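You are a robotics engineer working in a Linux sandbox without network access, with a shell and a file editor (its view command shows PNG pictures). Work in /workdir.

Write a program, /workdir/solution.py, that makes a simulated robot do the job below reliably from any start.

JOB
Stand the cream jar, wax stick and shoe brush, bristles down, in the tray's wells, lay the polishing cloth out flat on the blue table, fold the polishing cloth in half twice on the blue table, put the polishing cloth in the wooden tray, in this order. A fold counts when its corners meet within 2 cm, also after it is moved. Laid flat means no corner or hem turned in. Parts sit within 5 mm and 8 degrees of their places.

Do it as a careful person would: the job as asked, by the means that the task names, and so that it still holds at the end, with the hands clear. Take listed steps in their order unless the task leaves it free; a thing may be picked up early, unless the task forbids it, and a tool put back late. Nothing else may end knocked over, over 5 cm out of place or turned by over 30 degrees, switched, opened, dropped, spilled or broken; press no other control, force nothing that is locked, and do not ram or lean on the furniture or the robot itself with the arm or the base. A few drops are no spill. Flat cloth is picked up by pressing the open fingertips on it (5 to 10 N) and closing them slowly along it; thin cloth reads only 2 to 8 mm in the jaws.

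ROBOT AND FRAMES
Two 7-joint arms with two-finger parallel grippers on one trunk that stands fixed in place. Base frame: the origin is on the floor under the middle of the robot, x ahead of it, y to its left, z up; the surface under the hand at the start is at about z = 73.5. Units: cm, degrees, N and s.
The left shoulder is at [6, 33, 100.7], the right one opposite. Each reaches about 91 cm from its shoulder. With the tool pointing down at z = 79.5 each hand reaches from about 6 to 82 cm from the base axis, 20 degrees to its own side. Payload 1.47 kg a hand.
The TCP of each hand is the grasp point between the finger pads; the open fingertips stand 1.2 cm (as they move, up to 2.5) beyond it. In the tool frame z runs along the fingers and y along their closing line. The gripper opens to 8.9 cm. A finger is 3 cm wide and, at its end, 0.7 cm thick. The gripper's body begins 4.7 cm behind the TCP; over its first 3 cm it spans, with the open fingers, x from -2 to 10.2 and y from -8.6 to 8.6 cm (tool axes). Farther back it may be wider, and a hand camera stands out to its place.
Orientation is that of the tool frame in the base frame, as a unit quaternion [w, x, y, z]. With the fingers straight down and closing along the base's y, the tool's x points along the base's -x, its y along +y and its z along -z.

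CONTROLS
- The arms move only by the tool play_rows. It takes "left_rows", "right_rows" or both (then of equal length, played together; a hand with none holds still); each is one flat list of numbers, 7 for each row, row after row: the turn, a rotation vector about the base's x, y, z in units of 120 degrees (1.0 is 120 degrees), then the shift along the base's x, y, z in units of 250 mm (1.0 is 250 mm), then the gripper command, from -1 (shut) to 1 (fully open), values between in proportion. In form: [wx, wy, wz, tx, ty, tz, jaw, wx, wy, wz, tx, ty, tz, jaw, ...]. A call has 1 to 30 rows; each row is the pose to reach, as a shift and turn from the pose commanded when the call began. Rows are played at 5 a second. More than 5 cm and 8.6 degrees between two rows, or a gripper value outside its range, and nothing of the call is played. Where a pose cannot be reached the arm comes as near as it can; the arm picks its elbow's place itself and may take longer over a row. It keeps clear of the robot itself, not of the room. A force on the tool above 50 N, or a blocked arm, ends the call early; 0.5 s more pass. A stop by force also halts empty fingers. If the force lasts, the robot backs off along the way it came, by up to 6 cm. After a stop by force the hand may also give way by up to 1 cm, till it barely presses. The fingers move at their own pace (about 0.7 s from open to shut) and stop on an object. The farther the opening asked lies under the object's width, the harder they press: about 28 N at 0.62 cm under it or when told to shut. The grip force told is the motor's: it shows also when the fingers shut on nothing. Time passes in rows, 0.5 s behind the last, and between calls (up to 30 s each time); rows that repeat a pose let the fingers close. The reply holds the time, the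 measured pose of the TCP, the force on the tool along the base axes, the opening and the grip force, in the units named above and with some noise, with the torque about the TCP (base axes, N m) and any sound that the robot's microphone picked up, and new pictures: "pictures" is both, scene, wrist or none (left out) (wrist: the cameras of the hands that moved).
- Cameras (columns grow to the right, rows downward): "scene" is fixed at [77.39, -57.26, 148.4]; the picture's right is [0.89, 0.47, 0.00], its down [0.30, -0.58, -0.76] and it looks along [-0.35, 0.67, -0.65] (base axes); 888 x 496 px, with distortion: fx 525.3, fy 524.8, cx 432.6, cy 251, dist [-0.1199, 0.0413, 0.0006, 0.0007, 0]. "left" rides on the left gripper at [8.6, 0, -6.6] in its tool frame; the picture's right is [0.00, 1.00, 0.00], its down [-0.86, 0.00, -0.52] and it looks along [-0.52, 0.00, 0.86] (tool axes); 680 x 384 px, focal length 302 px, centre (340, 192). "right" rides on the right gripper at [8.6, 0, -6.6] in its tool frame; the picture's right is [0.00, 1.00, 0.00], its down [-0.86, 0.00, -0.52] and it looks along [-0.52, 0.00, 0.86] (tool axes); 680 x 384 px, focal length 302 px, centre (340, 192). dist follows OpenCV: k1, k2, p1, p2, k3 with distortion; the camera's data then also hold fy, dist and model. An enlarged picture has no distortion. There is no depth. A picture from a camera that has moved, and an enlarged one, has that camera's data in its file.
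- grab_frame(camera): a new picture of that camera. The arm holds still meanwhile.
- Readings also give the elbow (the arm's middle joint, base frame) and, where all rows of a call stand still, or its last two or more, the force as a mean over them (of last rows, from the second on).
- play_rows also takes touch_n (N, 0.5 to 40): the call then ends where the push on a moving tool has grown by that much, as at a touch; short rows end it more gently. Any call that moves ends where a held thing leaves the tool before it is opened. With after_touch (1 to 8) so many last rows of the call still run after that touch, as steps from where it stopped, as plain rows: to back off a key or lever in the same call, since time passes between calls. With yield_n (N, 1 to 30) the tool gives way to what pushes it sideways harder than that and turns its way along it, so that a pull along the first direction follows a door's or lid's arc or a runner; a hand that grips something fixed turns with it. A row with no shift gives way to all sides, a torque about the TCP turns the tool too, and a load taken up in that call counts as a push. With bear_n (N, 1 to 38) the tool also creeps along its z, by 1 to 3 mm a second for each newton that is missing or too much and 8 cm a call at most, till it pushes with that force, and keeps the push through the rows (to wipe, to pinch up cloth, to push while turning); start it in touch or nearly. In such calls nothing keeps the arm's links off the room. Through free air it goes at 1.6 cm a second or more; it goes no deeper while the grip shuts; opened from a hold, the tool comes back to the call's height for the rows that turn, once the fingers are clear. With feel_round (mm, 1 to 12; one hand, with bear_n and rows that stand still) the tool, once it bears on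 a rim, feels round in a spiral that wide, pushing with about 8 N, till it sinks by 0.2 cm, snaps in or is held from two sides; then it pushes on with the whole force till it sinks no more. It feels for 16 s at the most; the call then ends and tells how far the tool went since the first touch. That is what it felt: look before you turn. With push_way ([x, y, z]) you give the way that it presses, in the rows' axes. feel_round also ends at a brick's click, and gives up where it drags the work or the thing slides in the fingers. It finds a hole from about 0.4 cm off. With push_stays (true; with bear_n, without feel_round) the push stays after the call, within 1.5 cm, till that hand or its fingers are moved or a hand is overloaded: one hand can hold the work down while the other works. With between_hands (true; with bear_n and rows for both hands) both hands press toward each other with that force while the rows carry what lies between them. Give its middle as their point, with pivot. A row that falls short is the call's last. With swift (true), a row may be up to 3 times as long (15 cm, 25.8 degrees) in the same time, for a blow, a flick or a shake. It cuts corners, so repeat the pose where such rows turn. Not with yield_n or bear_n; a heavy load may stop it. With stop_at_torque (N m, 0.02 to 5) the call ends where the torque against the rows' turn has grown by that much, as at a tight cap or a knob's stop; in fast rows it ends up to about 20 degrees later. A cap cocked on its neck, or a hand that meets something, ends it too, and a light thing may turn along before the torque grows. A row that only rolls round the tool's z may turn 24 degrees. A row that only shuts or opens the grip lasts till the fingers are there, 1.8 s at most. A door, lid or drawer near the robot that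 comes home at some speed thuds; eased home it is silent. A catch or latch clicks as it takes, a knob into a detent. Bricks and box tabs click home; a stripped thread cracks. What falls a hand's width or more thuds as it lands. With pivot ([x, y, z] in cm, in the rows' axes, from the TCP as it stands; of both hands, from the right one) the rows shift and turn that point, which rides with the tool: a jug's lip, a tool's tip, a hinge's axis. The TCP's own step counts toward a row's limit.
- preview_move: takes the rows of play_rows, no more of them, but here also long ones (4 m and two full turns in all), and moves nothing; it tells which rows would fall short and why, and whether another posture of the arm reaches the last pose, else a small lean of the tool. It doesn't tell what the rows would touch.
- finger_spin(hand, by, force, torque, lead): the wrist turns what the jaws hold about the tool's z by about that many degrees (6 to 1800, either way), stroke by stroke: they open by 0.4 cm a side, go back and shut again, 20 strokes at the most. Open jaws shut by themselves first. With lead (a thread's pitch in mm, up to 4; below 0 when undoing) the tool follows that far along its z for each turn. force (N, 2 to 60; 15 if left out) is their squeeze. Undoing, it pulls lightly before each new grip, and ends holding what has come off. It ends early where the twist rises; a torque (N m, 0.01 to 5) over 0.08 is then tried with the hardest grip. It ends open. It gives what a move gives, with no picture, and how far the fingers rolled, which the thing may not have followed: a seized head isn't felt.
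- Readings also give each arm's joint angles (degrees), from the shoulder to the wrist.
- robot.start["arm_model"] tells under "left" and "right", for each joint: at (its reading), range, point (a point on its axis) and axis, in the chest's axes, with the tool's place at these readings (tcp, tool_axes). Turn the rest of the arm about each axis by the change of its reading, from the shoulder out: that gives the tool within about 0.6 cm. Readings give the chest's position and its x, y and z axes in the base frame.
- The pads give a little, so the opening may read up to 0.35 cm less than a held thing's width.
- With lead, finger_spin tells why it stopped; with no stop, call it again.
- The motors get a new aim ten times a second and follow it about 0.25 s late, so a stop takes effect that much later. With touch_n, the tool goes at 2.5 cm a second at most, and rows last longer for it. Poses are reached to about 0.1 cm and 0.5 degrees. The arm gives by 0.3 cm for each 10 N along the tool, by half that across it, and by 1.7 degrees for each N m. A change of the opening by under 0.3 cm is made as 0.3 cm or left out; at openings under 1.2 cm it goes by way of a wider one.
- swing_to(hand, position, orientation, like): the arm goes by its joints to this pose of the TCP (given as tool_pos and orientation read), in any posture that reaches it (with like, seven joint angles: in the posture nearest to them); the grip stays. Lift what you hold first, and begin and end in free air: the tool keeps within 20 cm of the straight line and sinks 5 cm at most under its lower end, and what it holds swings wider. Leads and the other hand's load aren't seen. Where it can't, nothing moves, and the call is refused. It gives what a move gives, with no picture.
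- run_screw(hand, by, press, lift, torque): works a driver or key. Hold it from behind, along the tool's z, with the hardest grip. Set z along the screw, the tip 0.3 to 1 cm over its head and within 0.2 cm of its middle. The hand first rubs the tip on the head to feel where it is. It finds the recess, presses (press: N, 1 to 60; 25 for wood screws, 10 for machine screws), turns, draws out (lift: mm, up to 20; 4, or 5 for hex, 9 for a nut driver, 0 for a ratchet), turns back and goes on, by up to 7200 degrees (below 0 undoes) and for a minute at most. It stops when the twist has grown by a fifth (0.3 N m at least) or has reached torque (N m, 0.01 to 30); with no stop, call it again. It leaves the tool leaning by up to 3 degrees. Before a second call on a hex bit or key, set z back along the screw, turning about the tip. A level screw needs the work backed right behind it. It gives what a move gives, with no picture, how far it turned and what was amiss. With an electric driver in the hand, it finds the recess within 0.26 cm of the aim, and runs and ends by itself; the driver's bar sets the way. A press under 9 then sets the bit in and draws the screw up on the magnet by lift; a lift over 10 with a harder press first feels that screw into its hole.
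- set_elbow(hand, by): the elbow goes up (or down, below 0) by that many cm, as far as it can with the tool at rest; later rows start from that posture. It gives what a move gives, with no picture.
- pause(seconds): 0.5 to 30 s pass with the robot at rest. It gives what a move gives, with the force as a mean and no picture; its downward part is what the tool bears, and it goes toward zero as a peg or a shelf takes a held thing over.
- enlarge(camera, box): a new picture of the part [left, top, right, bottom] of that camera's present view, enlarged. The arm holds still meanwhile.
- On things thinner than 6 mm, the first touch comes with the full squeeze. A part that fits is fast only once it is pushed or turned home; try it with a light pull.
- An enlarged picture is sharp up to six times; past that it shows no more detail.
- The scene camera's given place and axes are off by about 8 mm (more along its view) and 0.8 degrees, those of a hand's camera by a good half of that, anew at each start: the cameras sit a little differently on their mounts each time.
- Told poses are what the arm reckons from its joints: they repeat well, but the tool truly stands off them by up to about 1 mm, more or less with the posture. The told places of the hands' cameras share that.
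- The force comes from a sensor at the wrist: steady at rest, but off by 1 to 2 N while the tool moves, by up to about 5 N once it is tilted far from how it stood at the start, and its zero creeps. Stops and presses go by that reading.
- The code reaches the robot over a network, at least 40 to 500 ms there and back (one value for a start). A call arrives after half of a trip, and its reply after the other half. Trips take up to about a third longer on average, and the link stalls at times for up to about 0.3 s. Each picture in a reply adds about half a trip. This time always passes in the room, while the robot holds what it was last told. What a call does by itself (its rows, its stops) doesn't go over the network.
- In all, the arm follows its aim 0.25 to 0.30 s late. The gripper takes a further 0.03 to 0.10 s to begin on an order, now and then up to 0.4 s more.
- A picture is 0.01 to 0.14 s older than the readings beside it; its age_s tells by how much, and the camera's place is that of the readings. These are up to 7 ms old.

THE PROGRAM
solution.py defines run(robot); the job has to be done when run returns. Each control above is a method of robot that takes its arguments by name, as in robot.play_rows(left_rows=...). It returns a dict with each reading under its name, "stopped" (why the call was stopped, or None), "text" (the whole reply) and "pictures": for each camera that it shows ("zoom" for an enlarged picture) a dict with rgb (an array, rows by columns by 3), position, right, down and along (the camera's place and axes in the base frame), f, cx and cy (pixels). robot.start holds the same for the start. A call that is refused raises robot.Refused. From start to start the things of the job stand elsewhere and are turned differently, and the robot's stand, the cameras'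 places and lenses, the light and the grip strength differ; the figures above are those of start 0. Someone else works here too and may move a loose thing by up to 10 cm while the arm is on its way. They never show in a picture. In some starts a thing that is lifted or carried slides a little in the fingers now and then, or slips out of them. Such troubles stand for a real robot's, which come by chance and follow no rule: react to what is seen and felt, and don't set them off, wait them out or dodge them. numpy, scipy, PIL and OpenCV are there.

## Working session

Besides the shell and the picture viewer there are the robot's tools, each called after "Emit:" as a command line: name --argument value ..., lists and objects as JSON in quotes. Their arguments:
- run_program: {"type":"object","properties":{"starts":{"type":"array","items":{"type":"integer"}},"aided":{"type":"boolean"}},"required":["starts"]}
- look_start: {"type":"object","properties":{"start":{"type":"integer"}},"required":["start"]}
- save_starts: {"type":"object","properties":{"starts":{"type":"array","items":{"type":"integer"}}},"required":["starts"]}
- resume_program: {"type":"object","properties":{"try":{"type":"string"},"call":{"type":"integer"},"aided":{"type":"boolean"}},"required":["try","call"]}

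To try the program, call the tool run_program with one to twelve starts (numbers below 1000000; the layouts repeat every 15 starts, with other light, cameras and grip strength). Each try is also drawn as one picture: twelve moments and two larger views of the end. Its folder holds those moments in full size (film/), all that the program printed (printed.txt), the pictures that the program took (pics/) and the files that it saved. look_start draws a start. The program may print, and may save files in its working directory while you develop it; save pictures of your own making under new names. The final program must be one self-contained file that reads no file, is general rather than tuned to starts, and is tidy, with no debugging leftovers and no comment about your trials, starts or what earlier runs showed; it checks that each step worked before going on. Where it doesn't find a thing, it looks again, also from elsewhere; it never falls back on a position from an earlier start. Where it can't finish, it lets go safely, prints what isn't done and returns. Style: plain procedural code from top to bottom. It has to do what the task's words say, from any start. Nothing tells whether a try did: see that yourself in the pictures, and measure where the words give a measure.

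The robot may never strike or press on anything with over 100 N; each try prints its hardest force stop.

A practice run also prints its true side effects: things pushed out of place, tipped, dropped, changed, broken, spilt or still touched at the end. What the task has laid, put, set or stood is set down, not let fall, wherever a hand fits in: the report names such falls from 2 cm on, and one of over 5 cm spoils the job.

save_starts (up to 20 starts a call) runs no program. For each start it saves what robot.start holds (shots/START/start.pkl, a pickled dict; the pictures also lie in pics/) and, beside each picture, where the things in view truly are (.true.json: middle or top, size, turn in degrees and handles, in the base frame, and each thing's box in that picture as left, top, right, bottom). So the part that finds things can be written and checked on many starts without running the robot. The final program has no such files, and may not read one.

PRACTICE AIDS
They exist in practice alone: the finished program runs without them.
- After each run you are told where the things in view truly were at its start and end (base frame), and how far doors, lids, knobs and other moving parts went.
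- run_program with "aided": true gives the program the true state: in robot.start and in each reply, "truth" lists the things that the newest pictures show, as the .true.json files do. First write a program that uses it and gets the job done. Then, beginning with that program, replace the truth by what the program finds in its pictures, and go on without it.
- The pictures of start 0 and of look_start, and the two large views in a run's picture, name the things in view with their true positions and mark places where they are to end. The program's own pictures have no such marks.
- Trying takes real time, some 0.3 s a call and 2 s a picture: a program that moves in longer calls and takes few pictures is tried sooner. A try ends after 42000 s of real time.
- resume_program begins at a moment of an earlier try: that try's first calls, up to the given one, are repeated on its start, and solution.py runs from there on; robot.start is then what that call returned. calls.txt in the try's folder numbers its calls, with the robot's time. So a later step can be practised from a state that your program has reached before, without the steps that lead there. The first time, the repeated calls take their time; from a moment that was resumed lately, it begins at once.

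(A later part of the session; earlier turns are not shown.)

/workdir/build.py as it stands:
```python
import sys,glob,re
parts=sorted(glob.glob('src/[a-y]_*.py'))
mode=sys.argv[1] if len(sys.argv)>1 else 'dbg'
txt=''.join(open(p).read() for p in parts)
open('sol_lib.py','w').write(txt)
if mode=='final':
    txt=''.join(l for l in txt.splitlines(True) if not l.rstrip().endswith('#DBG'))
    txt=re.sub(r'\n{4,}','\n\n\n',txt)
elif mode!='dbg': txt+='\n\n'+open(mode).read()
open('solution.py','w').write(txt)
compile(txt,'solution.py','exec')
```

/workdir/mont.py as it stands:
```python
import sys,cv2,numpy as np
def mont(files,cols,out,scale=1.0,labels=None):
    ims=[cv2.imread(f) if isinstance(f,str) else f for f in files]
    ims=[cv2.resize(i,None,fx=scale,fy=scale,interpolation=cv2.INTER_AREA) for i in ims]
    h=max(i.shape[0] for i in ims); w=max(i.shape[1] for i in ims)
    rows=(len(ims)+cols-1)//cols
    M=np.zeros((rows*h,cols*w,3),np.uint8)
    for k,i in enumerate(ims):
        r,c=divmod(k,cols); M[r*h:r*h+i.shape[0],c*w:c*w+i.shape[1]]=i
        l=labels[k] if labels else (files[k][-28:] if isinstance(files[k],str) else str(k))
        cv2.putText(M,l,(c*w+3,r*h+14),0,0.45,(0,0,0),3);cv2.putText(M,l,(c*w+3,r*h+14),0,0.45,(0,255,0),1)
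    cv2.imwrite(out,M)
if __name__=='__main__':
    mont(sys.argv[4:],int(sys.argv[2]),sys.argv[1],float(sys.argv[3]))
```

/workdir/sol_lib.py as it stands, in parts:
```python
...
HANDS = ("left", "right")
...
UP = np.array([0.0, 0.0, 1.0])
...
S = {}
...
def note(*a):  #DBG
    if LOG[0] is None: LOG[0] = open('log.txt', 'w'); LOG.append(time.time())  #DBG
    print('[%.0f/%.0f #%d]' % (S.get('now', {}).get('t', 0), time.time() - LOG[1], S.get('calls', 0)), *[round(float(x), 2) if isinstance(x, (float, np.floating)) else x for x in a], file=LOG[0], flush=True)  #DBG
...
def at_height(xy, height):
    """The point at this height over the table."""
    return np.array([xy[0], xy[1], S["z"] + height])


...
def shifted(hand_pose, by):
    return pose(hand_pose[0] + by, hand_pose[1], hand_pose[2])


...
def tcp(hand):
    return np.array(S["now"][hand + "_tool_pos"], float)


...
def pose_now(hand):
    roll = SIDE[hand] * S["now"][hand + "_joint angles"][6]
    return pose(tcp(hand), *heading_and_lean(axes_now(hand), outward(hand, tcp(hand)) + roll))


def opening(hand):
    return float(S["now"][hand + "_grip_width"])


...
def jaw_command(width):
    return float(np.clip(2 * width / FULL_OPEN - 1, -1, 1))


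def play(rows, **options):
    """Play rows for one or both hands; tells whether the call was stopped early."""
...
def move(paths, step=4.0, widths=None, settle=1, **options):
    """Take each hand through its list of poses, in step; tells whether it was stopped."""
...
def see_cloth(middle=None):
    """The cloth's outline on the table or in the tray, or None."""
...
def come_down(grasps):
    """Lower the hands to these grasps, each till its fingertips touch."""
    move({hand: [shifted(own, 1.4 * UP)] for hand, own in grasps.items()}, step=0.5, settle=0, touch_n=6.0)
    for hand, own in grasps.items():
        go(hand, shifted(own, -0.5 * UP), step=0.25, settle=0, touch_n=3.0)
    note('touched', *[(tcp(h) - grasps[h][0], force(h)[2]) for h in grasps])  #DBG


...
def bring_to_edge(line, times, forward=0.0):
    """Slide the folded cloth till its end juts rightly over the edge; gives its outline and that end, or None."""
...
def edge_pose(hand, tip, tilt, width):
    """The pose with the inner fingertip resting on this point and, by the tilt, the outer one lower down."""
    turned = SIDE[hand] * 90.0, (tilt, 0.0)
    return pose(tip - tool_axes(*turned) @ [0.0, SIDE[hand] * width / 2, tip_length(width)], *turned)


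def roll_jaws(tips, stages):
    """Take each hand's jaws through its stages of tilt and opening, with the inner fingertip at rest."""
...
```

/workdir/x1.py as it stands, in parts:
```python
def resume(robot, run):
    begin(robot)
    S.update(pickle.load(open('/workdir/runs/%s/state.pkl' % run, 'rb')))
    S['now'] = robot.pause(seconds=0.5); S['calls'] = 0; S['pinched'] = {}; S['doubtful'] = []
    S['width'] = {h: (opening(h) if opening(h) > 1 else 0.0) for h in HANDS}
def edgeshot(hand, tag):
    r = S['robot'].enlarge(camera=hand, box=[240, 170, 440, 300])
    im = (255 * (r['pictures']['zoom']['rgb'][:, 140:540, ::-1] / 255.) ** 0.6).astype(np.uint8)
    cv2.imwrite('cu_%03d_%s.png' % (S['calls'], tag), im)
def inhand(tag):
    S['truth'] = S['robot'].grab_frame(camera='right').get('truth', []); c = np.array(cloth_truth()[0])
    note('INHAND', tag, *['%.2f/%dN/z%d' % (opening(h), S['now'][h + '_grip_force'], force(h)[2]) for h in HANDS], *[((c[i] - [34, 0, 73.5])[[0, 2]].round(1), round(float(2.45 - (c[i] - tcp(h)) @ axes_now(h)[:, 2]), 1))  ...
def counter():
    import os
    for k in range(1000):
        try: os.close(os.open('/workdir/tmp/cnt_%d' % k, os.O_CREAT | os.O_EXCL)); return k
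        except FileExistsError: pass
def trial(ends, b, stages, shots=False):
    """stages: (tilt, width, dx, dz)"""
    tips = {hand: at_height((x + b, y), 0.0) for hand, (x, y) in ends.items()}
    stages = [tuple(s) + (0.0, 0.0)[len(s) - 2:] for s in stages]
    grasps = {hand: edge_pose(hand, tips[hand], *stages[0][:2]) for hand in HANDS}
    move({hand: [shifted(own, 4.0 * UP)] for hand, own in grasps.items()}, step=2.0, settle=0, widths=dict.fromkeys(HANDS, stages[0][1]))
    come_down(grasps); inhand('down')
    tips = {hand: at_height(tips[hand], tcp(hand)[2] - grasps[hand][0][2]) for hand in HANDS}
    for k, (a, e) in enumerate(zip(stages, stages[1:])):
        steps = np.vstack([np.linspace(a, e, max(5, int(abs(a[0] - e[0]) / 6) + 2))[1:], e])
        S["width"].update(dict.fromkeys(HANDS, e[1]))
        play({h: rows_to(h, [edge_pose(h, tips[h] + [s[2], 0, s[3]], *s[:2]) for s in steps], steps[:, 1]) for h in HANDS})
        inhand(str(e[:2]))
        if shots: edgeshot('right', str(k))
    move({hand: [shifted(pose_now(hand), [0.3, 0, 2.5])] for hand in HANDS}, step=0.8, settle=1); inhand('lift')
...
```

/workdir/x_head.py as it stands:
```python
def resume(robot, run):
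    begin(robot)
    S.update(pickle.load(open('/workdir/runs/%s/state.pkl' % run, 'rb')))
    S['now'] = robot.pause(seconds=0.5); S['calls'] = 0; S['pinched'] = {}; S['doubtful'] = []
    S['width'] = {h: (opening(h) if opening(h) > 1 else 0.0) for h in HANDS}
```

View /workdir/tmp/a.png

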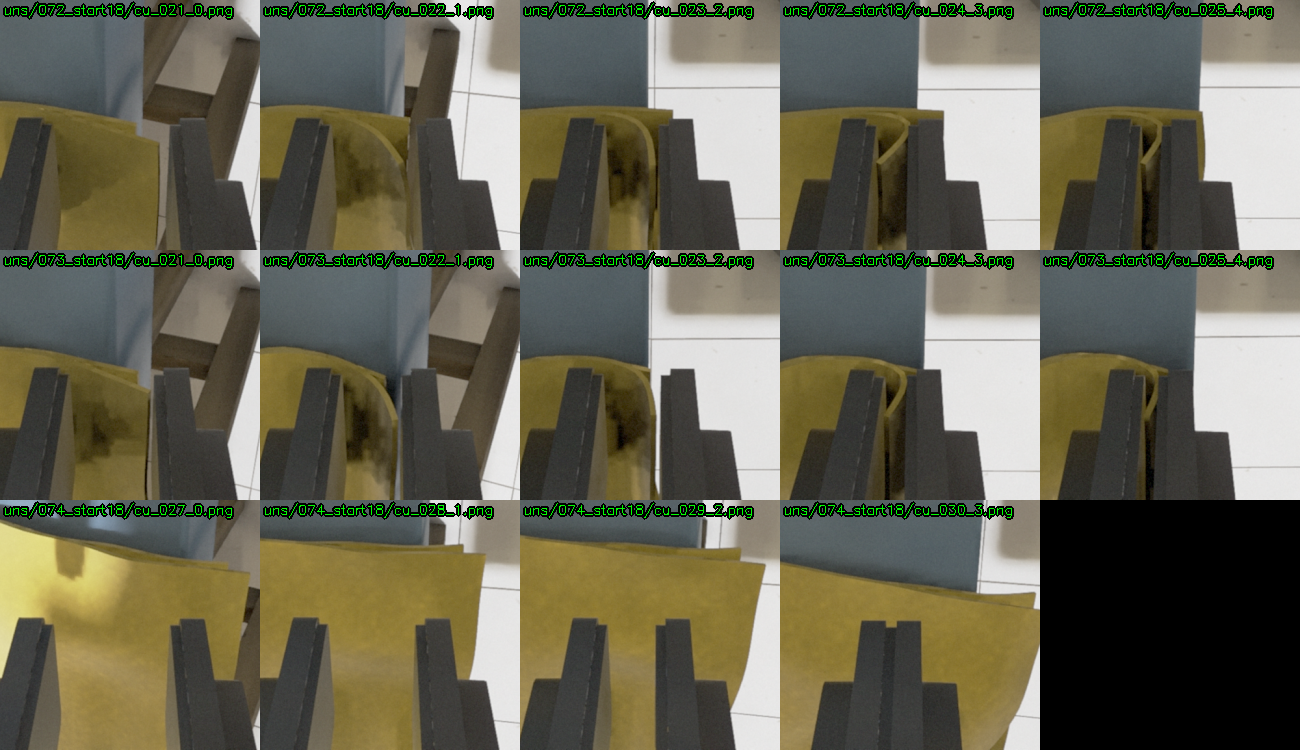

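```bash
cd /workdir && cat x_head.py xl7.py > x1.py; cat >> x1.py <<'EOF'
def J(ws):
    S['width'].update(dict.fromkeys(HANDS, ws[-1])); t = S['now']['t']
    play({h: [[0] * 6 + [jaw_command(w)] for w in ws] for h in HANDS})
    return ' '.join('%.2f/%d' % (opening(h), S['now'][h + '_grip_force']) for h in HANDS) + ' %.1fs' % (S['now']['t'] - t)
def run(robot):
    resume(robot, '062_start18'); S['edge'] = 34.0
    global zooms; zooms = lambda l: None
    for name, ws in (('r26', [1.3, 1.04, .78, .52, .26, 0, 0, 0]), ('r57', [2.28, 1.71, 1.14, .57, 0, 0, 0]), ('jump', [1.3, 0.7, 0.7, 0.7, 0, 0])):
        note(name, [(J([ws[0] + 0.5]), J(ws))[1] for _ in range(4)])
    line, ends = bring_to_edge(see_cloth(), 1)
    trial(ends, 3.3, [(19, 4.5), (19, 2.5), (3, 2.2), (3, 1.5), (3, 0.8)], shots=True) if 0 else None
    b = 3.3; stages = [(19, 4.5), (19, 2.5), (3, 2.2), (3, 1.5), (3, 0.8)]
    tips = {hand: at_height((x + b, y), 0.0) for hand, (x, y) in ends.items()}
    grasps = {hand: edge_pose(hand, tips[hand], *stages[0][:2]) for hand in HANDS}
    move({hand: [shifted(own, 4.0 * UP)] for hand, own in grasps.items()}, step=2.0, settle=0)
    come_down(grasps); inhand('down')
    tips = {hand: at_height(tips[hand], tcp(hand)[2] - grasps[hand][0][2]) for hand in HANDS}
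    for k in range(4):
        roll_jaws(tips, dict.fromkeys(HANDS, stages[k:k + 2])); inhand(str(stages[k + 1])); edgeshot('right', str(k))
    note(J([0, 0])); inhand('shut'); edgeshot('right', 's')
    move({hand: [shifted(pose_now(hand), [0.3, 0, 2.5])] for hand in HANDS}, step=0.8, settle=1); inhand('lift')
    note(J([0.35, 0, 0])); inhand('again'); note(J([0.1, 0, 0])); inhand('again')
EOF
python3 build.py x1.py
```

```text
(no output)
```

Emit:
resume_program --try "062_start18" --call 204 --aided true

```text
start 18: the program ran to its end; ended at 584 s after 67 calls; force stops 0; side effects: care cloth is still touched; picture: runs/075_start18/film.png
truly, at the start (base frame, cm): shoe brush middle [75.7, -3.3, 75.2], turned -40.0 degrees; cream jar middle [71.9, -20.2, 75.5], turned 167.0 degrees; wax stick middle [52.4, -11.0, 76.4], turned 103.0 degrees; polishing cloth middle [67.2, -18.1, 75.4], its own corners [[65.7, -7.0, 73.6], [68.6, -16.3, 73.6], [76.6, -29.5, 74.0], [58.5, -17.2, 73.7]], 29% lying open; blue table top [59.0, -9.5, 73.5], turned 0.0 degrees; wooden tray top [48.5, 10.0, 74.1], turned -90.0 degrees; ninth strap end middle [58.6, -48.8, 82.3], turned to 125.0 degrees (shut 0.0, open 125.0); first strap end middle [62.2, -48.3, 82.2], turned to 125.0 degrees (shut 0.0, open 125.0); second strap end middle [64.5, -48.3, 82.2], turned to 125.0 degrees (shut 0.0, open 125.0); eighth strap end middle [58.6, -55.2, 82.3], turned to 125.0 degrees (shut 0.0, open 125.0); third strap end middle [67.0, -48.7, 82.2], turned to 125.0 degrees (shut 0.0, open 125.0); seventh strap end middle [62.9, -55.6, 82.2], turned to 125.0 degrees (shut 0.0, open 125.0); moulded upper middle [61.2, -52.1, 78.1], turned 0.0 degrees; sixth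 strap end middle [65.4, -55.2, 82.2], turned to 125.0 degrees (shut 0.0, open 125.0); fourth strap end middle [68.9, -51.2, 82.2], turned to 125.0 degrees (shut 0.0, open 125.0); fifth strap end middle [67.5, -53.8, 82.2], turned to 125.0 degrees (shut 0.0, open 125.0)
truly, at the end (base frame, cm): shoe brush middle [61.7, 14.7, 75.8], turned -90.0 degrees; cream jar middle [61.8, 7.1, 76.1], turned -119.0 degrees; wax stick middle [61.8, 2.1, 77.0], turned 14.0 degrees; polishing cloth middle [47.6, -9.1, 74.1], its own corners [[61.8, -16.1, 73.6], [35.3, -16.0, 76.3], [35.2, -16.0, 78.2], [61.6, -16.4, 74.2]], 48% lying open; blue table top [59.0, -9.5, 73.5], turned 0.0 degrees; wooden tray top [48.5, 10.0, 74.1], turned -90.0 degrees; wooden tray middle [52.0, 10.0, 74.8], turned -90.0 degrees; small punch middle [35.4, 30.0, 76.5], turned -90.0 degrees; small punch middle [39.8, 30.0, 76.5], turned -90.0 degrees; small punch middle [44.2, 30.0, 76.5], turned -90.0 degrees; medium punch middle [48.6, 30.0, 76.5], turned -90.0 degrees; punch rack middle [42.0, 32.0, 74.6], turned -90.0 degrees; medium punch middle [37.6, 34.0, 76.5], turned -90.0 degrees; medium punch middle [33.2, 34.0, 76.5], turned -90.0 degrees; large punch middle [42.0, 34.0, 76.5], turned -90.0 degrees; medium punch middle [46.4, 34.0, 76.5], turned -90.0 degrees
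truly, parts that move: ninth strap end turns from 0 (shut) to 125 (open) degrees: 125 at the start, 125 to 125 on the way, 125 at the end; first strap end turns from 0 (shut) to 125 (open) degrees: 125 at the start, 125 to 125 on the way, 125 at the end; second strap end turns from 0 (shut) to 125 (open) degrees: 125 at the start, 125 to 125 on the way, 125 at the end; eighth strap end turns from 0 (shut) to 125 (open) degrees: 125 at the start, 125 to 125 on the way, 125 at the end; third strap end turns from 0 (shut) to 125 (open) degrees: 125 at the start, 125 to 125 on the way, 125 at the end; seventh strap end turns from 0 (shut) to 125 (open) degrees: 125 at the start, 125 to 125 on the way, 125 at the end; sixth strap end turns from 0 (shut) to 125 (open) degrees: 125 at the start, 125 to 125 on the way, 125 at the end; fourth strap end turns from 0 (shut) to 125 (open) degrees: 125 at the start, 125 to 125 on the way, 125 at the end
```

```bash
cd /workdir && grep -h "s'\|s$\|INHAND\|!!" runs/075*/log.txt | sed 's/array//g' | cut -c1-170; python3 mont.py tmp/a.png 5 0.65 runs/075*/cu_*
```

```text
[484/0 #8] r26 ['0.00/22 0.00/22 3.3s', '0.00/22 0.00/23 3.9s', '0.00/23 0.00/22 3.5s', '0.00/22 0.00/22 3.7s']
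[500/12 #16] r57 ['0.00/22 0.00/22 2.4s', '0.00/22 0.00/21 2.4s', '0.00/22 0.00/22 2.8s', '0.00/22 0.00/22 2.5s']
[516/24 #24] jump ['0.00/23 0.00/22 2.7s', '0.00/22 0.00/22 2.7s', '0.00/22 0.00/23 2.8s', '0.00/22 0.00/22 2.7s']
[557/82 #44] INHAND down 4.48/0N/z0 4.54/0N/z0 (([-0.8,  0.1]), 0.9) (([-1.4,  0.2]), 1.2)
[559/94 #45] INHAND (19, 2.5) 2.30/0N/z1 2.30/0N/z1 (([-0.6,  0.3]), 0.8) (([-0.9,  1.2]), 1.7)
[563/115 #46] INHAND (3, 2.2) 2.18/0N/z2 2.21/0N/z6 (([-0.1,  1.3]), 1.1) (([-0.1,  2.2]), 2.0)
[571/163 #47] INHAND (3, 1.5) 1.57/0N/z3 1.54/0N/z6 (([0.4, 1.5]), 1.3) (([0.3, 2.4]), 2.2)
[575/189 #48] INHAND (3, 0.8) 1.15/14N/z2 1.22/16N/z9 (([1. , 1.5]), 1.3) (([0.9, 2.4]), 2.2)
[577/205 #49] 1.02/26 1.12/27 2.3s
[577/208 #49] INHAND shut 1.02/26N/z2 1.12/27N/z8 (([1.2, 1.5]), 1.3) (([1. , 2.4]), 2.2)
[580/223 #50] INHAND lift 0.99/26N/z0 1.12/27N/z0 (([1.3, 2.8]), 0.2) (([1.2, 4.7]), 2.1)
[582/230 #51] 0.99/26 1.12/27 1.9s
[582/231 #51] INHAND again 0.99/26N/z0 1.12/27N/z0 (([1.3, 2.8]), 0.2) (([1.2, 4.7]), 2.1)
[583/236 #52] 0.99/25 1.12/27 1.9s
[583/237 #52] INHAND again 0.99/25N/z0 1.12/27N/z0 (([1.3, 2.8]), 0.2) (([1.2, 4.7]), 2.1)
```

View /workdir/tmp/a.png

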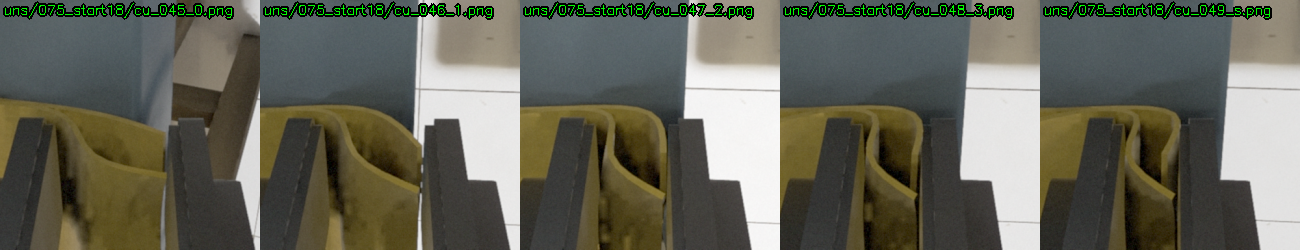

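```bash
cd /workdir && python3 - <<'EOF'
s=open('xl7.py').read()
s=s.replace("steps = np.vstack([np.linspace(a, e, max(5, int(abs(a[0] - e[0]) / 6) + 2))[1:], e])","steps = np.vstack([np.linspace(a, e, max(int(abs(a[1] - e[1]) / 0.35) + 1, int(abs(a[0] - e[0]) / 8.2) + 2))[1:], e])")
open('xl7.py','w').write(s)
EOF
cat x_head.py xl7.py > x1.py; cat >> x1.py <<'EOF'
V = [(3.3, [(19, 4.5), (19, 2.5), (3, 2.15), (3, 1.6), (3, 1.6, 0, 0.4), (3, 1.2, -0.5, 0.4), (3, 0.7, -1.1, 0.4), (3, 0, -1.6, 0.4)]),
     (2.9, [(19, 4.5), (19, 2.2), (3, 1.8), (3, 1.3), (3, 1.3, 0, 0.3), (3, 0.7, -0.6, 0.3), (3, 0, -1.2, 0.3)])]
def run(robot):
    resume(robot, '062_start18'); S['edge'] = 34.0; k = counter(); note('VAR', V[k]); S['zoomed'] = None
    global zooms; zooms = lambda l: None
    line, ends = bring_to_edge(see_cloth(), 1)
    trial(ends, *V[k], shots=True)
EOF
rm -f tmp/cnt_*; python3 build.py x1.py
```

```text
(no output)
```

Emit:
resume_program --try "062_start18" --call 204 --aided true

```text
start 18: the program ran to its end; ended at 532 s after 45 calls; force stops 0; side effects: care cloth is still touched; picture: runs/076_start18/film.png
truly, at the start (base frame, cm): shoe brush middle [75.7, -3.3, 75.2], turned -40.0 degrees; cream jar middle [71.9, -20.2, 75.5], turned 167.0 degrees; wax stick middle [52.4, -11.0, 76.4], turned 103.0 degrees; polishing cloth middle [67.2, -18.1, 75.4], its own corners [[65.7, -7.0, 73.6], [68.6, -16.3, 73.6], [76.6, -29.5, 74.0], [58.5, -17.2, 73.7]], 29% lying open; blue table top [59.0, -9.5, 73.5], turned 0.0 degrees; wooden tray top [48.5, 10.0, 74.1], turned -90.0 degrees; ninth strap end middle [58.6, -48.8, 82.3], turned to 125.0 degrees (shut 0.0, open 125.0); first strap end middle [62.2, -48.3, 82.2], turned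 to 125.0 degrees (shut 0.0, open 125.0); second strap end middle [64.5, -48.3, 82.2], turned to 125.0 degrees (shut 0.0, open 125.0); eighth strap end middle [58.6, -55.2, 82.3], turned to 125.0 degrees (shut 0.0, open 125.0); third strap end middle [67.0, -48.7, 82.2], turned to 125.0 degrees (shut 0.0, open 125.0); seventh strap end middle [62.9, -55.6, 82.2], turned to 125.0 degrees (shut 0.0, open 125.0); moulded upper middle [61.2, -52.1, 78.1], turned 0.0 degrees; sixth strap end middle [65.4, -55.2, 82.2], turned to 125.0 degrees (shut 0.0, open 125.0); fourth strap end middle [68.9, -51.2, 82.2], turned to 125.0 degrees (shut 0.0, open 125.0); fifth strap end middle [67.5, -53.8, 82.2], turned to 125.0 degrees (shut 0.0, open 125.0)
truly, at the end (base frame, cm): shoe brush middle [61.7, 14.7, 75.8], turned -90.0 degrees; cream jar middle [61.8, 7.1, 76.1], turned -119.0 degrees; wax stick middle [61.8, 2.1, 77.0], turned 14.0 degrees; polishing cloth middle [46.4, -9.1, 74.3], its own corners [[61.0, -15.7, 73.6], [34.5, -16.4, 78.0], [34.5, -15.8, 79.3], [60.8, -16.0, 74.1]], 48% lying open; blue table top [59.0, -9.5, 73.5], turned 0.0 degrees; wooden tray top [48.5, 10.0, 74.1], turned -90.0 degrees; wooden tray middle [52.0, 10.0, 74.8], turned -90.0 degrees; small punch middle [35.4, 30.0, 76.5], turned -90.0 degrees; small punch middle [39.8, 30.0, 76.5], turned -90.0 degrees; small punch middle [44.2, 30.0, 76.5], turned -90.0 degrees; medium punch middle [48.6, 30.0, 76.5], turned -90.0 degrees; punch rack middle [42.0, 32.0, 74.6], turned -90.0 degrees; medium punch middle [33.2, 34.0, 76.5], turned -90.0 degrees; medium punch middle [37.6, 34.0, 76.5], turned -90.0 degrees; large punch middle [42.0, 34.0, 76.5], turned -90.0 degrees; medium punch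 middle [46.4, 34.0, 76.5], turned -90.0 degrees
truly, parts that move: ninth strap end turns from 0 (shut) to 125 (open) degrees: 125 at the start, 125 to 125 on the way, 125 at the end; first strap end turns from 0 (shut) to 125 (open) degrees: 125 at the start, 125 to 125 on the way, 125 at the end; second strap end turns from 0 (shut) to 125 (open) degrees: 125 at the start, 125 to 125 on the way, 125 at the end; eighth strap end turns from 0 (shut) to 125 (open) degrees: 125 at the start, 125 to 125 on the way, 125 at the end; third strap end turns from 0 (shut) to 125 (open) degrees: 125 at the start, 125 to 125 on the way, 125 at the end; seventh strap end turns from 0 (shut) to 125 (open) degrees: 125 at the start, 125 to 125 on the way, 125 at the end; sixth strap end turns from 0 (shut) to 125 (open) degrees: 125 at the start, 125 to 125 on the way, 125 at the end; fourth strap end turns from 0 (shut) to 125 (open) degrees: 125 at the start, 125 to 125 on the way, 125 at the end
```

Emit:
resume_program --try "062_start18" --call 204 --aided true

```text
start 18: the program ran to its end; ended at 524 s after 42 calls; force stops 0; side effects: care cloth is still touched; picture: runs/077_start18/film.png
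truly, at the start (base frame, cm): shoe brush middle [75.7, -3.3, 75.2], turned -40.0 degrees; cream jar middle [71.9, -20.2, 75.5], turned 167.0 degrees; wax stick middle [52.4, -11.0, 76.4], turned 103.0 degrees; polishing cloth middle [67.2, -18.1, 75.4], its own corners [[65.7, -7.0, 73.6], [68.6, -16.3, 73.6], [76.6, -29.5, 74.0], [58.5, -17.2, 73.7]], 29% lying open; blue table top [59.0, -9.5, 73.5], turned 0.0 degrees; wooden tray top [48.5, 10.0, 74.1], turned -90.0 degrees; ninth strap end middle [58.6, -48.8, 82.3], turned to 125.0 degrees (shut 0.0, open 125.0); first strap end middle [62.2, -48.3, 82.2], turned to 125.0 degrees (shut 0.0, open 125.0); second strap end middle [64.5, -48.3, 82.2], turned to 125.0 degrees (shut 0.0, open 125.0); eighth strap end middle [58.6, -55.2, 82.3], turned to 125.0 degrees (shut 0.0, open 125.0); third strap end middle [67.0, -48.7, 82.2], turned to 125.0 degrees (shut 0.0, open 125.0); seventh strap end middle [62.9, -55.6, 82.2], turned to 125.0 degrees (shut 0.0, open 125.0); moulded upper middle [61.2, -52.1, 78.1], turned 0.0 degrees; sixth strap end middle [65.4, -55.2, 82.2], turned to 125.0 degrees (shut 0.0, open 125.0); fourth strap end middle [68.9, -51.2, 82.2], turned to 125.0 degrees (shut 0.0, open 125.0); fifth strap end middle [67.5, -53.8, 82.2], turned to 125.0 degrees (shut 0.0, open 125.0)
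truly, at the end (base frame, cm): shoe brush middle [61.7, 14.7, 75.8], turned -90.0 degrees; cream jar middle [61.8, 7.1, 76.1], turned -119.0 degrees; wax stick middle [61.8, 2.1, 77.0], turned 14.0 degrees; polishing cloth middle [46.3, -9.0, 74.2], its own corners [[60.6, -15.8, 73.6], [33.6, -15.9, 76.0], [34.1, -16.5, 77.6], [60.4, -16.1, 74.1]], 47% lying open; blue table top [59.0, -9.5, 73.5], turned 0.0 degrees; wooden tray top [48.5, 10.0, 74.1], turned -90.0 degrees; wooden tray middle [52.0, 10.0, 74.8], turned -90.0 degrees; small punch middle [35.4, 30.0, 76.5], turned -90.0 degrees; small punch middle [39.8, 30.0, 76.5], turned -90.0 degrees; small punch middle [44.2, 30.0, 76.5], turned -90.0 degrees; medium punch middle [48.6, 30.0, 76.5], turned -90.0 degrees; punch rack middle [42.0, 32.0, 74.6], turned -90.0 degrees; medium punch middle [33.2, 34.0, 76.5], turned -90.0 degrees; medium punch middle [37.6, 34.0, 76.5], turned -90.0 degrees; large punch middle [42.0, 34.0, 76.5], turned -90.0 degrees; medium punch middle [46.4, 34.0, 76.5], turned -90.0 degrees
truly, parts that move: ninth strap end turns from 0 (shut) to 125 (open) degrees: 125 at the start, 125 to 125 on the way, 125 at the end; first strap end turns from 0 (shut) to 125 (open) degrees: 125 at the start, 125 to 125 on the way, 125 at the end; second strap end turns from 0 (shut) to 125 (open) degrees: 125 at the start, 125 to 125 on the way, 125 at the end; eighth strap end turns from 0 (shut) to 125 (open) degrees: 125 at the start, 125 to 125 on the way, 125 at the end; third strap end turns from 0 (shut) to 125 (open) degrees: 125 at the start, 125 to 125 on the way, 125 at the end; seventh strap end turns from 0 (shut) to 125 (open) degrees: 125 at the start, 125 to 125 on the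 way, 125 at the end; sixth strap end turns from 0 (shut) to 125 (open) degrees: 125 at the start, 125 to 125 on the way, 125 at the end; fourth strap end turns from 0 (shut) to 125 (open) degrees: 125 at the start, 125 to 125 on the way, 125 at the end
```

```bash
cd /workdir && grep -h "VAR\|INHAND\|!!" runs/07[67]*/log.txt | sed 's/array//g' | cut -c1-170; python3 mont.py tmp/a.png 7 0.48 runs/07[67]*/cu_*
```

```text
[465/0 #0] VAR (3.3, [(19, 4.5), (19, 2.5), (3, 2.15), (3, 1.6), (3, 1.6, 0, 0.4), (3, 1.2, -0.5, 0.4), (3, 0.7, -1.1, 0.4), (3, 0, -1.6, 0.4)])
[506/65 #20] INHAND down 4.51/0N/z1 4.54/0N/z0 (([-0.7,  0.1]), 0.9) (([-1.3,  0.3]), 1.3)
[509/76 #21] INHAND (19, 2.5) 2.40/0N/z1 2.30/0N/z6 (([-0.6,  0.3]), 0.8) (([-0.7,  0.6]), 1.1)
[512/92 #22] INHAND (3, 2.15) 2.05/1N/z2 2.08/0N/z5 (([0. , 1.3]), 1.1) (([0. , 2.4]), 2.2)
[514/107 #23] INHAND (3, 1.6) 1.44/0N/z4 1.47/0N/z6 (([0.5, 1.5]), 1.3) (([0.5, 2.5]), 2.3)
[516/121 #24] INHAND (3, 1.6) 1.44/0N/z0 1.47/0N/z0 (([0.4, 1.8]), 1.3) (([0.4, 3. ]), 2.5)
[519/135 #25] INHAND (3, 1.2) 1.22/1N/z0 1.09/0N/z0 (([0.3, 2. ]), 1.4) (([0.3, 3.3]), 2.7)
[522/152 #26] INHAND (3, 0.7) 0.70/3N/z1 0.58/0N/z0 (([0.3, 2. ]), 1.4) (([0.5, 3.3]), 2.7)
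[529/197 #27] INHAND (3, 0) 0.32/11N/z4 0.29/19N/z0 (([0.3, 2.1]), 1.4) (([0.3, 3.3]), 2.6)
[532/217 #28] INHAND lift 0.29/11N/z0 0.29/19N/z0 (([0.5, 4.5]), 1.4) (([0.5, 5.8]), 2.7)
[465/0 #0] VAR (2.9, [(19, 4.5), (19, 2.2), (3, 1.8), (3, 1.3), (3, 1.3, 0, 0.3), (3, 0.7, -0.6, 0.3), (3, 0, -1.2, 0.3)])
[506/64 #20] INHAND down 4.51/0N/z0 4.54/0N/z0 (([-0.7,  0.1]), 0.8) (([-1.3,  0.3]), 1.2)
[509/75 #21] INHAND (19, 2.2) 2.05/0N/z1 2.05/0N/z6 (([-0.6,  0.2]), 0.6) (([-0.8,  0.7]), 1.1)
[511/91 #22] INHAND (3, 1.8) 1.76/0N/z1 1.66/0N/z5 (([0. , 1.2]), 1.0) (([0. , 1.4]), 1.2)
[514/107 #23] INHAND (3, 1.3) 1.22/0N/z2 1.31/3N/z12 (([0.3, 1.2]), 1.0) (([0.3, 1.4]), 1.2)
[516/122 #24] INHAND (3, 1.3) 1.15/0N/z0 1.31/4N/z2 (([0.2, 1.3]), 1.0) (([0.1, 1.4]), 1.1)
[519/138 #25] INHAND (3, 0.7) 0.64/2N/z1 1.25/17N/z0 (([0.1, 1.4]), 1.0) (([0. , 1.6]), 1.2)
[521/155 #26] INHAND (3, 0) 0.38/20N/z4 1.15/27N/z0 (([-0.1,  1.5]), 1.0) (([-0.2,  1.7]), 1.2)
[524/173 #27] INHAND lift 0.29/28N/z0 1.15/27N/z0 (([-0.4,  2.5]), -0.4) (([0.1, 4.1]), 1.1)
```

View /workdir/tmp/a.png

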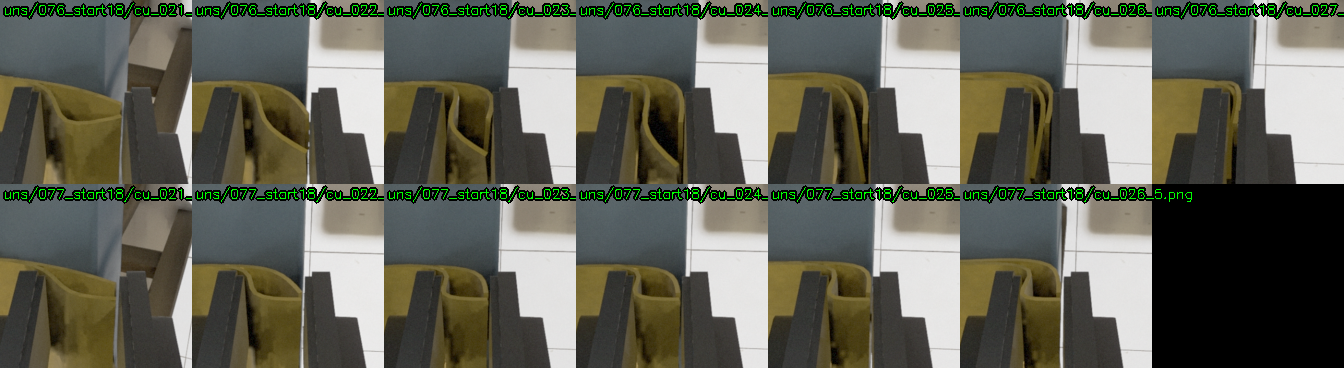

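```bash
cd /workdir && ls && cat build.py && wc -l src/* && cat src/a_core.py
```

```text
bite.py
build.py
cu.py
dev.py
ed.py
exp.py
jut.py
land.py
lg.sh
mont.py
old
pics
ply.py
pm.py
runs
shots
sol_lib.py
solution.py
src
st.py
start0
t_b8.py
t_br.py
t_cal.py
t_ch.py
t_cl.py
t_col.py
t_d.py
t_e.py
t_edge.py
t_f.py
t_g.py
t_h.py
t_i.py
t_it.py
t_it2.py
t_j.py
t_jar.py
t_k.py
t_l.py
t_m.py
t_ov.py
t_p.py
t_plan.py
t_r.py
t_s.py
t_x.py
tmp
v.py
v2.py
v3.py
v4.py
v5.py
v6.py
x1.py
x_head.py
xl3.py
xl4.py
xl5.py
xl6.py
xl7.py
xlib.py
xlib2.py
import sys,glob,re
parts=sorted(glob.glob('src/[a-y]_*.py'))
mode=sys.argv[1] if len(sys.argv)>1 else 'dbg'
txt=''.join(open(p).read() for p in parts)
open('sol_lib.py','w').write(txt)
if mode=='final':
    txt=''.join(l for l in txt.splitlines(True) if not l.rstrip().endswith('#DBG'))
    txt=re.sub(r'\n{4,}','\n\n\n',txt)
elif mode!='dbg': txt+='\n\n'+open(mode).read()
open('solution.py','w').write(txt)
compile(txt,'solution.py','exec')
  319 src/a_core.py
  458 src/b_vision.py
  373 src/c_items.py
  102 src/d_cloth.py
  331 src/e_spread.py
  267 src/f_fold.py
   75 src/y_main.py
 1925 total
"""Stand the jar, wax stick and brush in the tray; spread, fold and stow the cloth.

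Lengths are in cm and angles in degrees, in the robot's base frame.  A hand pose is
(position, heading of the tool's x axis, lean), where the lean is a horizontal vector
that tells which way and by how many degrees the fingers point off the vertical.
"""
import re
from itertools import islice, product

import cv2
import numpy as np
from scipy import ndimage
from scipy.optimize import least_squares
from scipy.spatial.distance import cdist
from scipy.spatial.transform import Rotation
import time, pickle  #DBG
np.set_printoptions(precision=2, suppress=True, linewidth=200)  #DBG

HANDS = ("left", "right")
OTHER = {"left": "right", "right": "left"}
SIDE = {"left": 1.0, "right": -1.0}
SHOULDER = {"left": np.array([6.0, 33.0, 100.7]), "right": np.array([6.0, -33.0, 100.7])}
ARM_LENGTH, WRIST_BACK, WRIST_ASIDE = 64.9, 24.7, 7.6
FULL_OPEN, PINCH_WIDTH = 8.89, 4.0
CAMERA_IN_TOOL = np.array([8.6, 0.0, -6.6])
CAMERA_PITCH = 31.0
UP = np.array([0.0, 0.0, 1.0])

TRAY_SIZE, TRAY_HEIGHT, TRAY_FLOOR = (27.0, 20.0), 2.6, 0.6
BAY_MIDDLE, BAY_SIZE = np.array([-3.5, 0.0]), 18.8
WELLS = {"cream jar": np.array([9.75, -3.05]), "wax stick": np.array([9.75, -7.8]),
         "shoe brush": np.array([9.75, 4.75])}
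CLOTH_SIZE = 30.0

S = {}
LOG = [None]  #DBG
def note(*a):  #DBG
    if LOG[0] is None: LOG[0] = open('log.txt', 'w'); LOG.append(time.time())  #DBG
    print('[%.0f/%.0f #%d]' % (S.get('now', {}).get('t', 0), time.time() - LOG[1], S.get('calls', 0)), *[round(float(x), 2) if isinstance(x, (float, np.floating)) else x for x in a], file=LOG[0], flush=True)  #DBG
def tr(name, key=None):  #DBG
    for t in S.get('truth', []):  #DBG
        if t['name'] == name and (key is None or key in t): return t if key is None else t[key]  #DBG


# ---------------------------------------------------------------- geometry

def unit(v):
    v = np.asarray(v, float)
    return v / np.maximum(np.linalg.norm(v, axis=-1, keepdims=True), 1e-9)


def length(v):
    return np.linalg.norm(v, axis=-1)


def way(angle):
    return np.array([np.cos(np.radians(angle)), np.sin(np.radians(angle))])


def angle_of(v):
    return float(np.degrees(np.arctan2(v[1], v[0])))


def nearest_turn(angle, to, period=360.0):
    return angle + period * round((to - angle) / period)


def at_height(xy, height):
    """The point at this height over the table."""
    return np.array([xy[0], xy[1], S["z"] + height])


def about(axis, angle):
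    return Rotation.from_rotvec(np.radians(angle) * np.asarray(axis, float)).as_matrix()


def rectangle(middle, size):
    return np.asarray(middle) + np.array([[-1, -1], [1, -1], [1, 1], [-1, 1]]) * np.asarray(size) / 2


def circle(middle, radius, count=24):
    return np.asarray(middle) + radius * way(np.arange(count) * 360 / count).T


def lathe(*rings):
    return np.vstack([np.c_[circle((0, 0), radius, 20), np.full(20, z)] for radius, z in rings])


def tool_axes(heading, lean):
    leaning = Rotation.from_rotvec(np.radians([lean[1], -lean[0], 0.0])).as_matrix()
    return leaning @ about(UP, heading) @ np.diag([1.0, -1.0, -1.0])


def heading_and_lean(axes, near):
    z = axes[:, 2]
    lean = unit(z[:2]) * np.degrees(np.arctan2(length(z[:2]), -z[2]))
    x = Rotation.from_rotvec(np.radians([-lean[1], lean[0], 0.0])).apply(axes[:, 0])
    return nearest_turn(angle_of(x), near), lean


def pose(position, heading, lean=(0.0, 0.0)):
    return np.array(position, float), float(heading), np.array(lean, float)


def shifted(hand_pose, by):
    return pose(hand_pose[0] + by, hand_pose[1], hand_pose[2])


def tip_length(opening):
    """How far the fingertips stand beyond the TCP."""
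    return float(np.interp(opening, [0, 1.5, 3, 5, 7, 8.9], [2.45, 2.5, 2.47, 2.3, 1.87, 1.25]))


def outward(hand, point):
    return angle_of(np.asarray(point)[:2] - SHOULDER[hand][:2])


def spare_reach(hand, hand_pose):
    """How much arm length is left at this pose; below zero it is out of reach."""
    position, heading, lean = hand_pose
    if abs(heading - outward(hand, position)) > 158:
        return -99.0
    z = tool_axes(heading, lean)[:, 2]
    arm = position - WRIST_BACK * z - SHOULDER[hand]
    along = arm @ z
    return ARM_LENGTH - np.hypot(along, length(arm - along * z) - WRIST_ASIDE)


def reaching(hand, position, heading, lean=(0.0, 0.0), spare=1.0):
    """This pose, with the fingers leaning outward as far as is needed to reach it."""
    for extra in range(0, 60, 2):
        candidate = pose(position, heading, np.array(lean) + extra * way(outward(hand, position)))
        if spare_reach(hand, candidate) >= spare:
            break
    return candidate


# ---------------------------------------------------------------- room for the hand

def finger_points(width):
    tip = tip_length(width)
    return np.array([[x, side * (width / 2 + y), tip - back] for side in (-1, 1) for x in (-1.5, 0, 1.5)
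                     for back, thick in ((0, 0.7), (1.5, 1.1), (3, 1.5), (5, 2.2)) for y in (0, thick)])


def body_points(width):
    knuckles = [[x, y * (width / 2 + 4.2), -4.7] for x in (-2, 2) for y in (-1, -0.6, 0, 0.6, 1)]
    camera = [[x, y, z] for x in (6, 8, 10.2) for y in (-4.7, -2.3, 0, 2.3, 4.7) for z in (-4.7, -8)]
    return np.vstack([knuckles, camera, lathe((5.6, -8.0), (5.6, -15.0), (5.6, -25.0))[::2]])


def in_base(points, hand_pose):
    return hand_pose[0] + points @ tool_axes(*hand_pose[1:]).T


def hand_points(hand_pose, width=PINCH_WIDTH):
    return in_base(np.vstack([finger_points(width), body_points(width)]), hand_pose)


def intrusions(points):
    """How deep each point is in the space kept for things behind, left of and right of the table."""
    x, y, height = points[:, 0], points[:, 1], points[:, 2] - S["z"]
    (_, right), (far, left) = S["table"]
    return np.array([np.minimum(x - far, 2.0 * (height - 18.5)),
                     np.minimum(y - left - 5.5, 8.0 + 1.5 * np.maximum(x - far + 26.0, 0.0) - height),
                     np.minimum(right - 4.0 - y, 14.0 - height)])


def kept_clear(hand_pose, width):
    """This pose, pushed back toward the table as far as the hand intrudes on the surroundings."""
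    if S["table"] is None:
        return hand_pose
    behind, left, right = np.maximum(intrusions(in_base(body_points(width), hand_pose)).max(1), 0.0)
    return shifted(hand_pose, [-behind, right - left, 0.0])


# ---------------------------------------------------------------- motion

def tcp(hand):
    return np.array(S["now"][hand + "_tool_pos"], float)


def axes_now(hand):
    w, x, y, z = S["now"][hand + "_orientation"]
    return Rotation.from_quat([x, y, z, w]).as_matrix()


def pose_now(hand):
    roll = SIDE[hand] * S["now"][hand + "_joint angles"][6]
    return pose(tcp(hand), *heading_and_lean(axes_now(hand), outward(hand, tcp(hand)) + roll))


def opening(hand):
    return float(S["now"][hand + "_grip_width"])


def force(hand):
    return np.array(S["now"][hand + "_ft_force"], float)


def jaw_command(width):
    return float(np.clip(2 * width / FULL_OPEN - 1, -1, 1))


def play(rows, **options):
    """Play rows for one or both hands; tells whether the call was stopped early."""
    flat = {hand + "_rows": [float(v) for row in own for v in row] for hand, own in rows.items()}
    S["now"] = S["robot"].play_rows(pictures="none", **flat, **options)
    S['calls'] = S.get('calls', 0) + 1; S['truth'] = S['now'].get('truth', [])  #DBG
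    for l in S['now']['text'].split('\n'):  #DBG
        if not l.startswith(('t:', 'left_', 'right_', 'chest')) and 'joints allow' not in l and 'as much as was asked' not in l and 'stops so far' not in l: note('   !!', l[:230])  #DBG
    return bool(S["now"]["stopped"])


def spaced(paths, step):
    """The hands' paths with poses put in between, in step with each other and near enough to be rows."""
    track = {hand: [pose_now(hand)] for hand in paths}
    for leg in zip(*paths.values()):
        starts = [own[-1] for own in track.values()]
        count = max(max(length(b[0] - a[0]) / step, np.hypot(b[1] - a[1], length(b[2] - a[2])) / 7.8)
                    for a, b in zip(starts, leg))
        count = max(1, int(np.ceil(count - 1e-6)))
        for own, a, b in zip(track.values(), starts, leg):
            own += [tuple(u + (v - u) * (i + 1) / count for u, v in zip(a, b)) for i in range(count)]
    return track


def rows_to(hand, poses, widths=None):
    """The rows that take this hand from where it is through these poses and openings."""
    origin, back = tcp(hand), axes_now(hand).T
    widths = [S["width"][hand]] * len(poses) if widths is None else widths
    return [[*Rotation.from_matrix(tool_axes(heading, lean) @ back).as_rotvec(degrees=True) / 120,
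             *(position - origin) / 25, jaw_command(width)] for (position, heading, lean), width in zip(poses, widths)]


def reachable(paths):
    """Whether the arms can follow these paths together."""
    rows = {hand + "_rows": np.ravel(rows_to(hand, poses)).tolist() for hand, poses in paths.items()}
    try:
        text = S["robot"].preview_move(**rows)["text"]
    except S["robot"].Refused:
        note('preview refused')  #DBG
        return False
    if "fall short" in text: note('preview', text[:150].replace('\n', ' '))  #DBG
    return "fall short" not in text


def move(paths, step=4.0, widths=None, settle=1, **options):
    """Take each hand through its list of poses, in step; tells whether it was stopped."""
    S["width"].update(widths or {})
    ahead = {hand: [kept_clear(own, S["width"][hand]) for own in poses[1:] + poses[-1:] * settle]
             for hand, poses in spaced(paths, step).items()}
    shortfalls = 0
    while all(ahead.values()):
        track = spaced(ahead, min(step + 0.5, 4.9))
        if play({hand: rows_to(hand, poses[1:31]) for hand, poses in track.items()}, **options):
            return True
        short = re.search(r"out of reach.*?row (\d+)", S["now"]["text"])
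        shortfalls += short is not None
        if shortfalls > 3:
            return True
        ahead = {hand: poses[31 if short is None else int(short[1]) + 1:] for hand, poses in track.items()}
    return False


def unwind(hand):
    """Bring the arm back to its first posture if its shoulder has wound far from it; the tool stays."""
    if np.abs(np.subtract(S["now"][hand + "_joint angles"], S["posture"][hand]))[[0, 2]].max() > 55:
        note('unwind', hand, S["now"][hand + "_joint angles"], S["posture"][hand])  #DBG
        try:
            S["now"] = S["robot"].swing_to(hand=hand, position=tcp(hand).tolist(), like=S["posture"][hand],
                                           orientation=S["now"][hand + "_orientation"])
        except S["robot"].Refused:
            note('unwind refused')  #DBG
            pass


def go(hand, *poses, width=None, **options):
    return move({hand: list(poses)}, widths=None if width is None else {hand: width}, **options)


def set_jaws(widths, rows=1, wait=2, **options):
    """Open or shut the fingers over so many rows, with the hands at rest."""
    ramp = {hand: np.linspace(opening(hand), width, rows + 1)[1:] for hand, width in widths.items()}
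    S["width"].update(widths)
    return play({hand: [[0] * 6 + [jaw_command(w)] for w in [*own, *[own[-1]] * wait]]
                 for hand, own in ramp.items()}, **options)


def touch_down(hand, depth, push=3.0, step=0.3):
    """Lower the hand by at most this depth; tells whether it met something."""
    return go(hand, shifted(pose_now(hand), -depth * UP), step=step, settle=0, touch_n=push)


def parked(hand):
    return pose([36.0, SIDE[hand] * 47.0 - 5.0, S["z"] + 32.0], SIDE[hand] * 10.0)


def raised(hand, height):
    """The present pose, lifted to at least this height over the table."""
    position, heading, lean = pose_now(hand)
    return reaching(hand, at_height(position, max(height, position[2] - S["z"])), heading, lean, spare=0.3)


def park(*hands):
    hands = [hand for hand in hands if length(tcp(hand) - parked(hand)[0]) > 2]
    if hands:
        move({hand: [raised(hand, 18.0), parked(hand)] for hand in hands}, step=4.8, settle=0)


def approach(hand, target, height):
    """A path to this pose that keeps at this height over the table on its way."""
    over = reaching(hand, at_height(target[0], max(height, target[0][2] - S["z"])), *target[1:], spare=0.3)
    return [raised(hand, height), over, target]


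def travel(targets, widths=None, height=14.0):
    """Bring empty hands to these poses, keeping above the things on the table."""
    return move({hand: approach(hand, target, height) for hand, target in targets.items()}, step=4.8, widths=widths)
```

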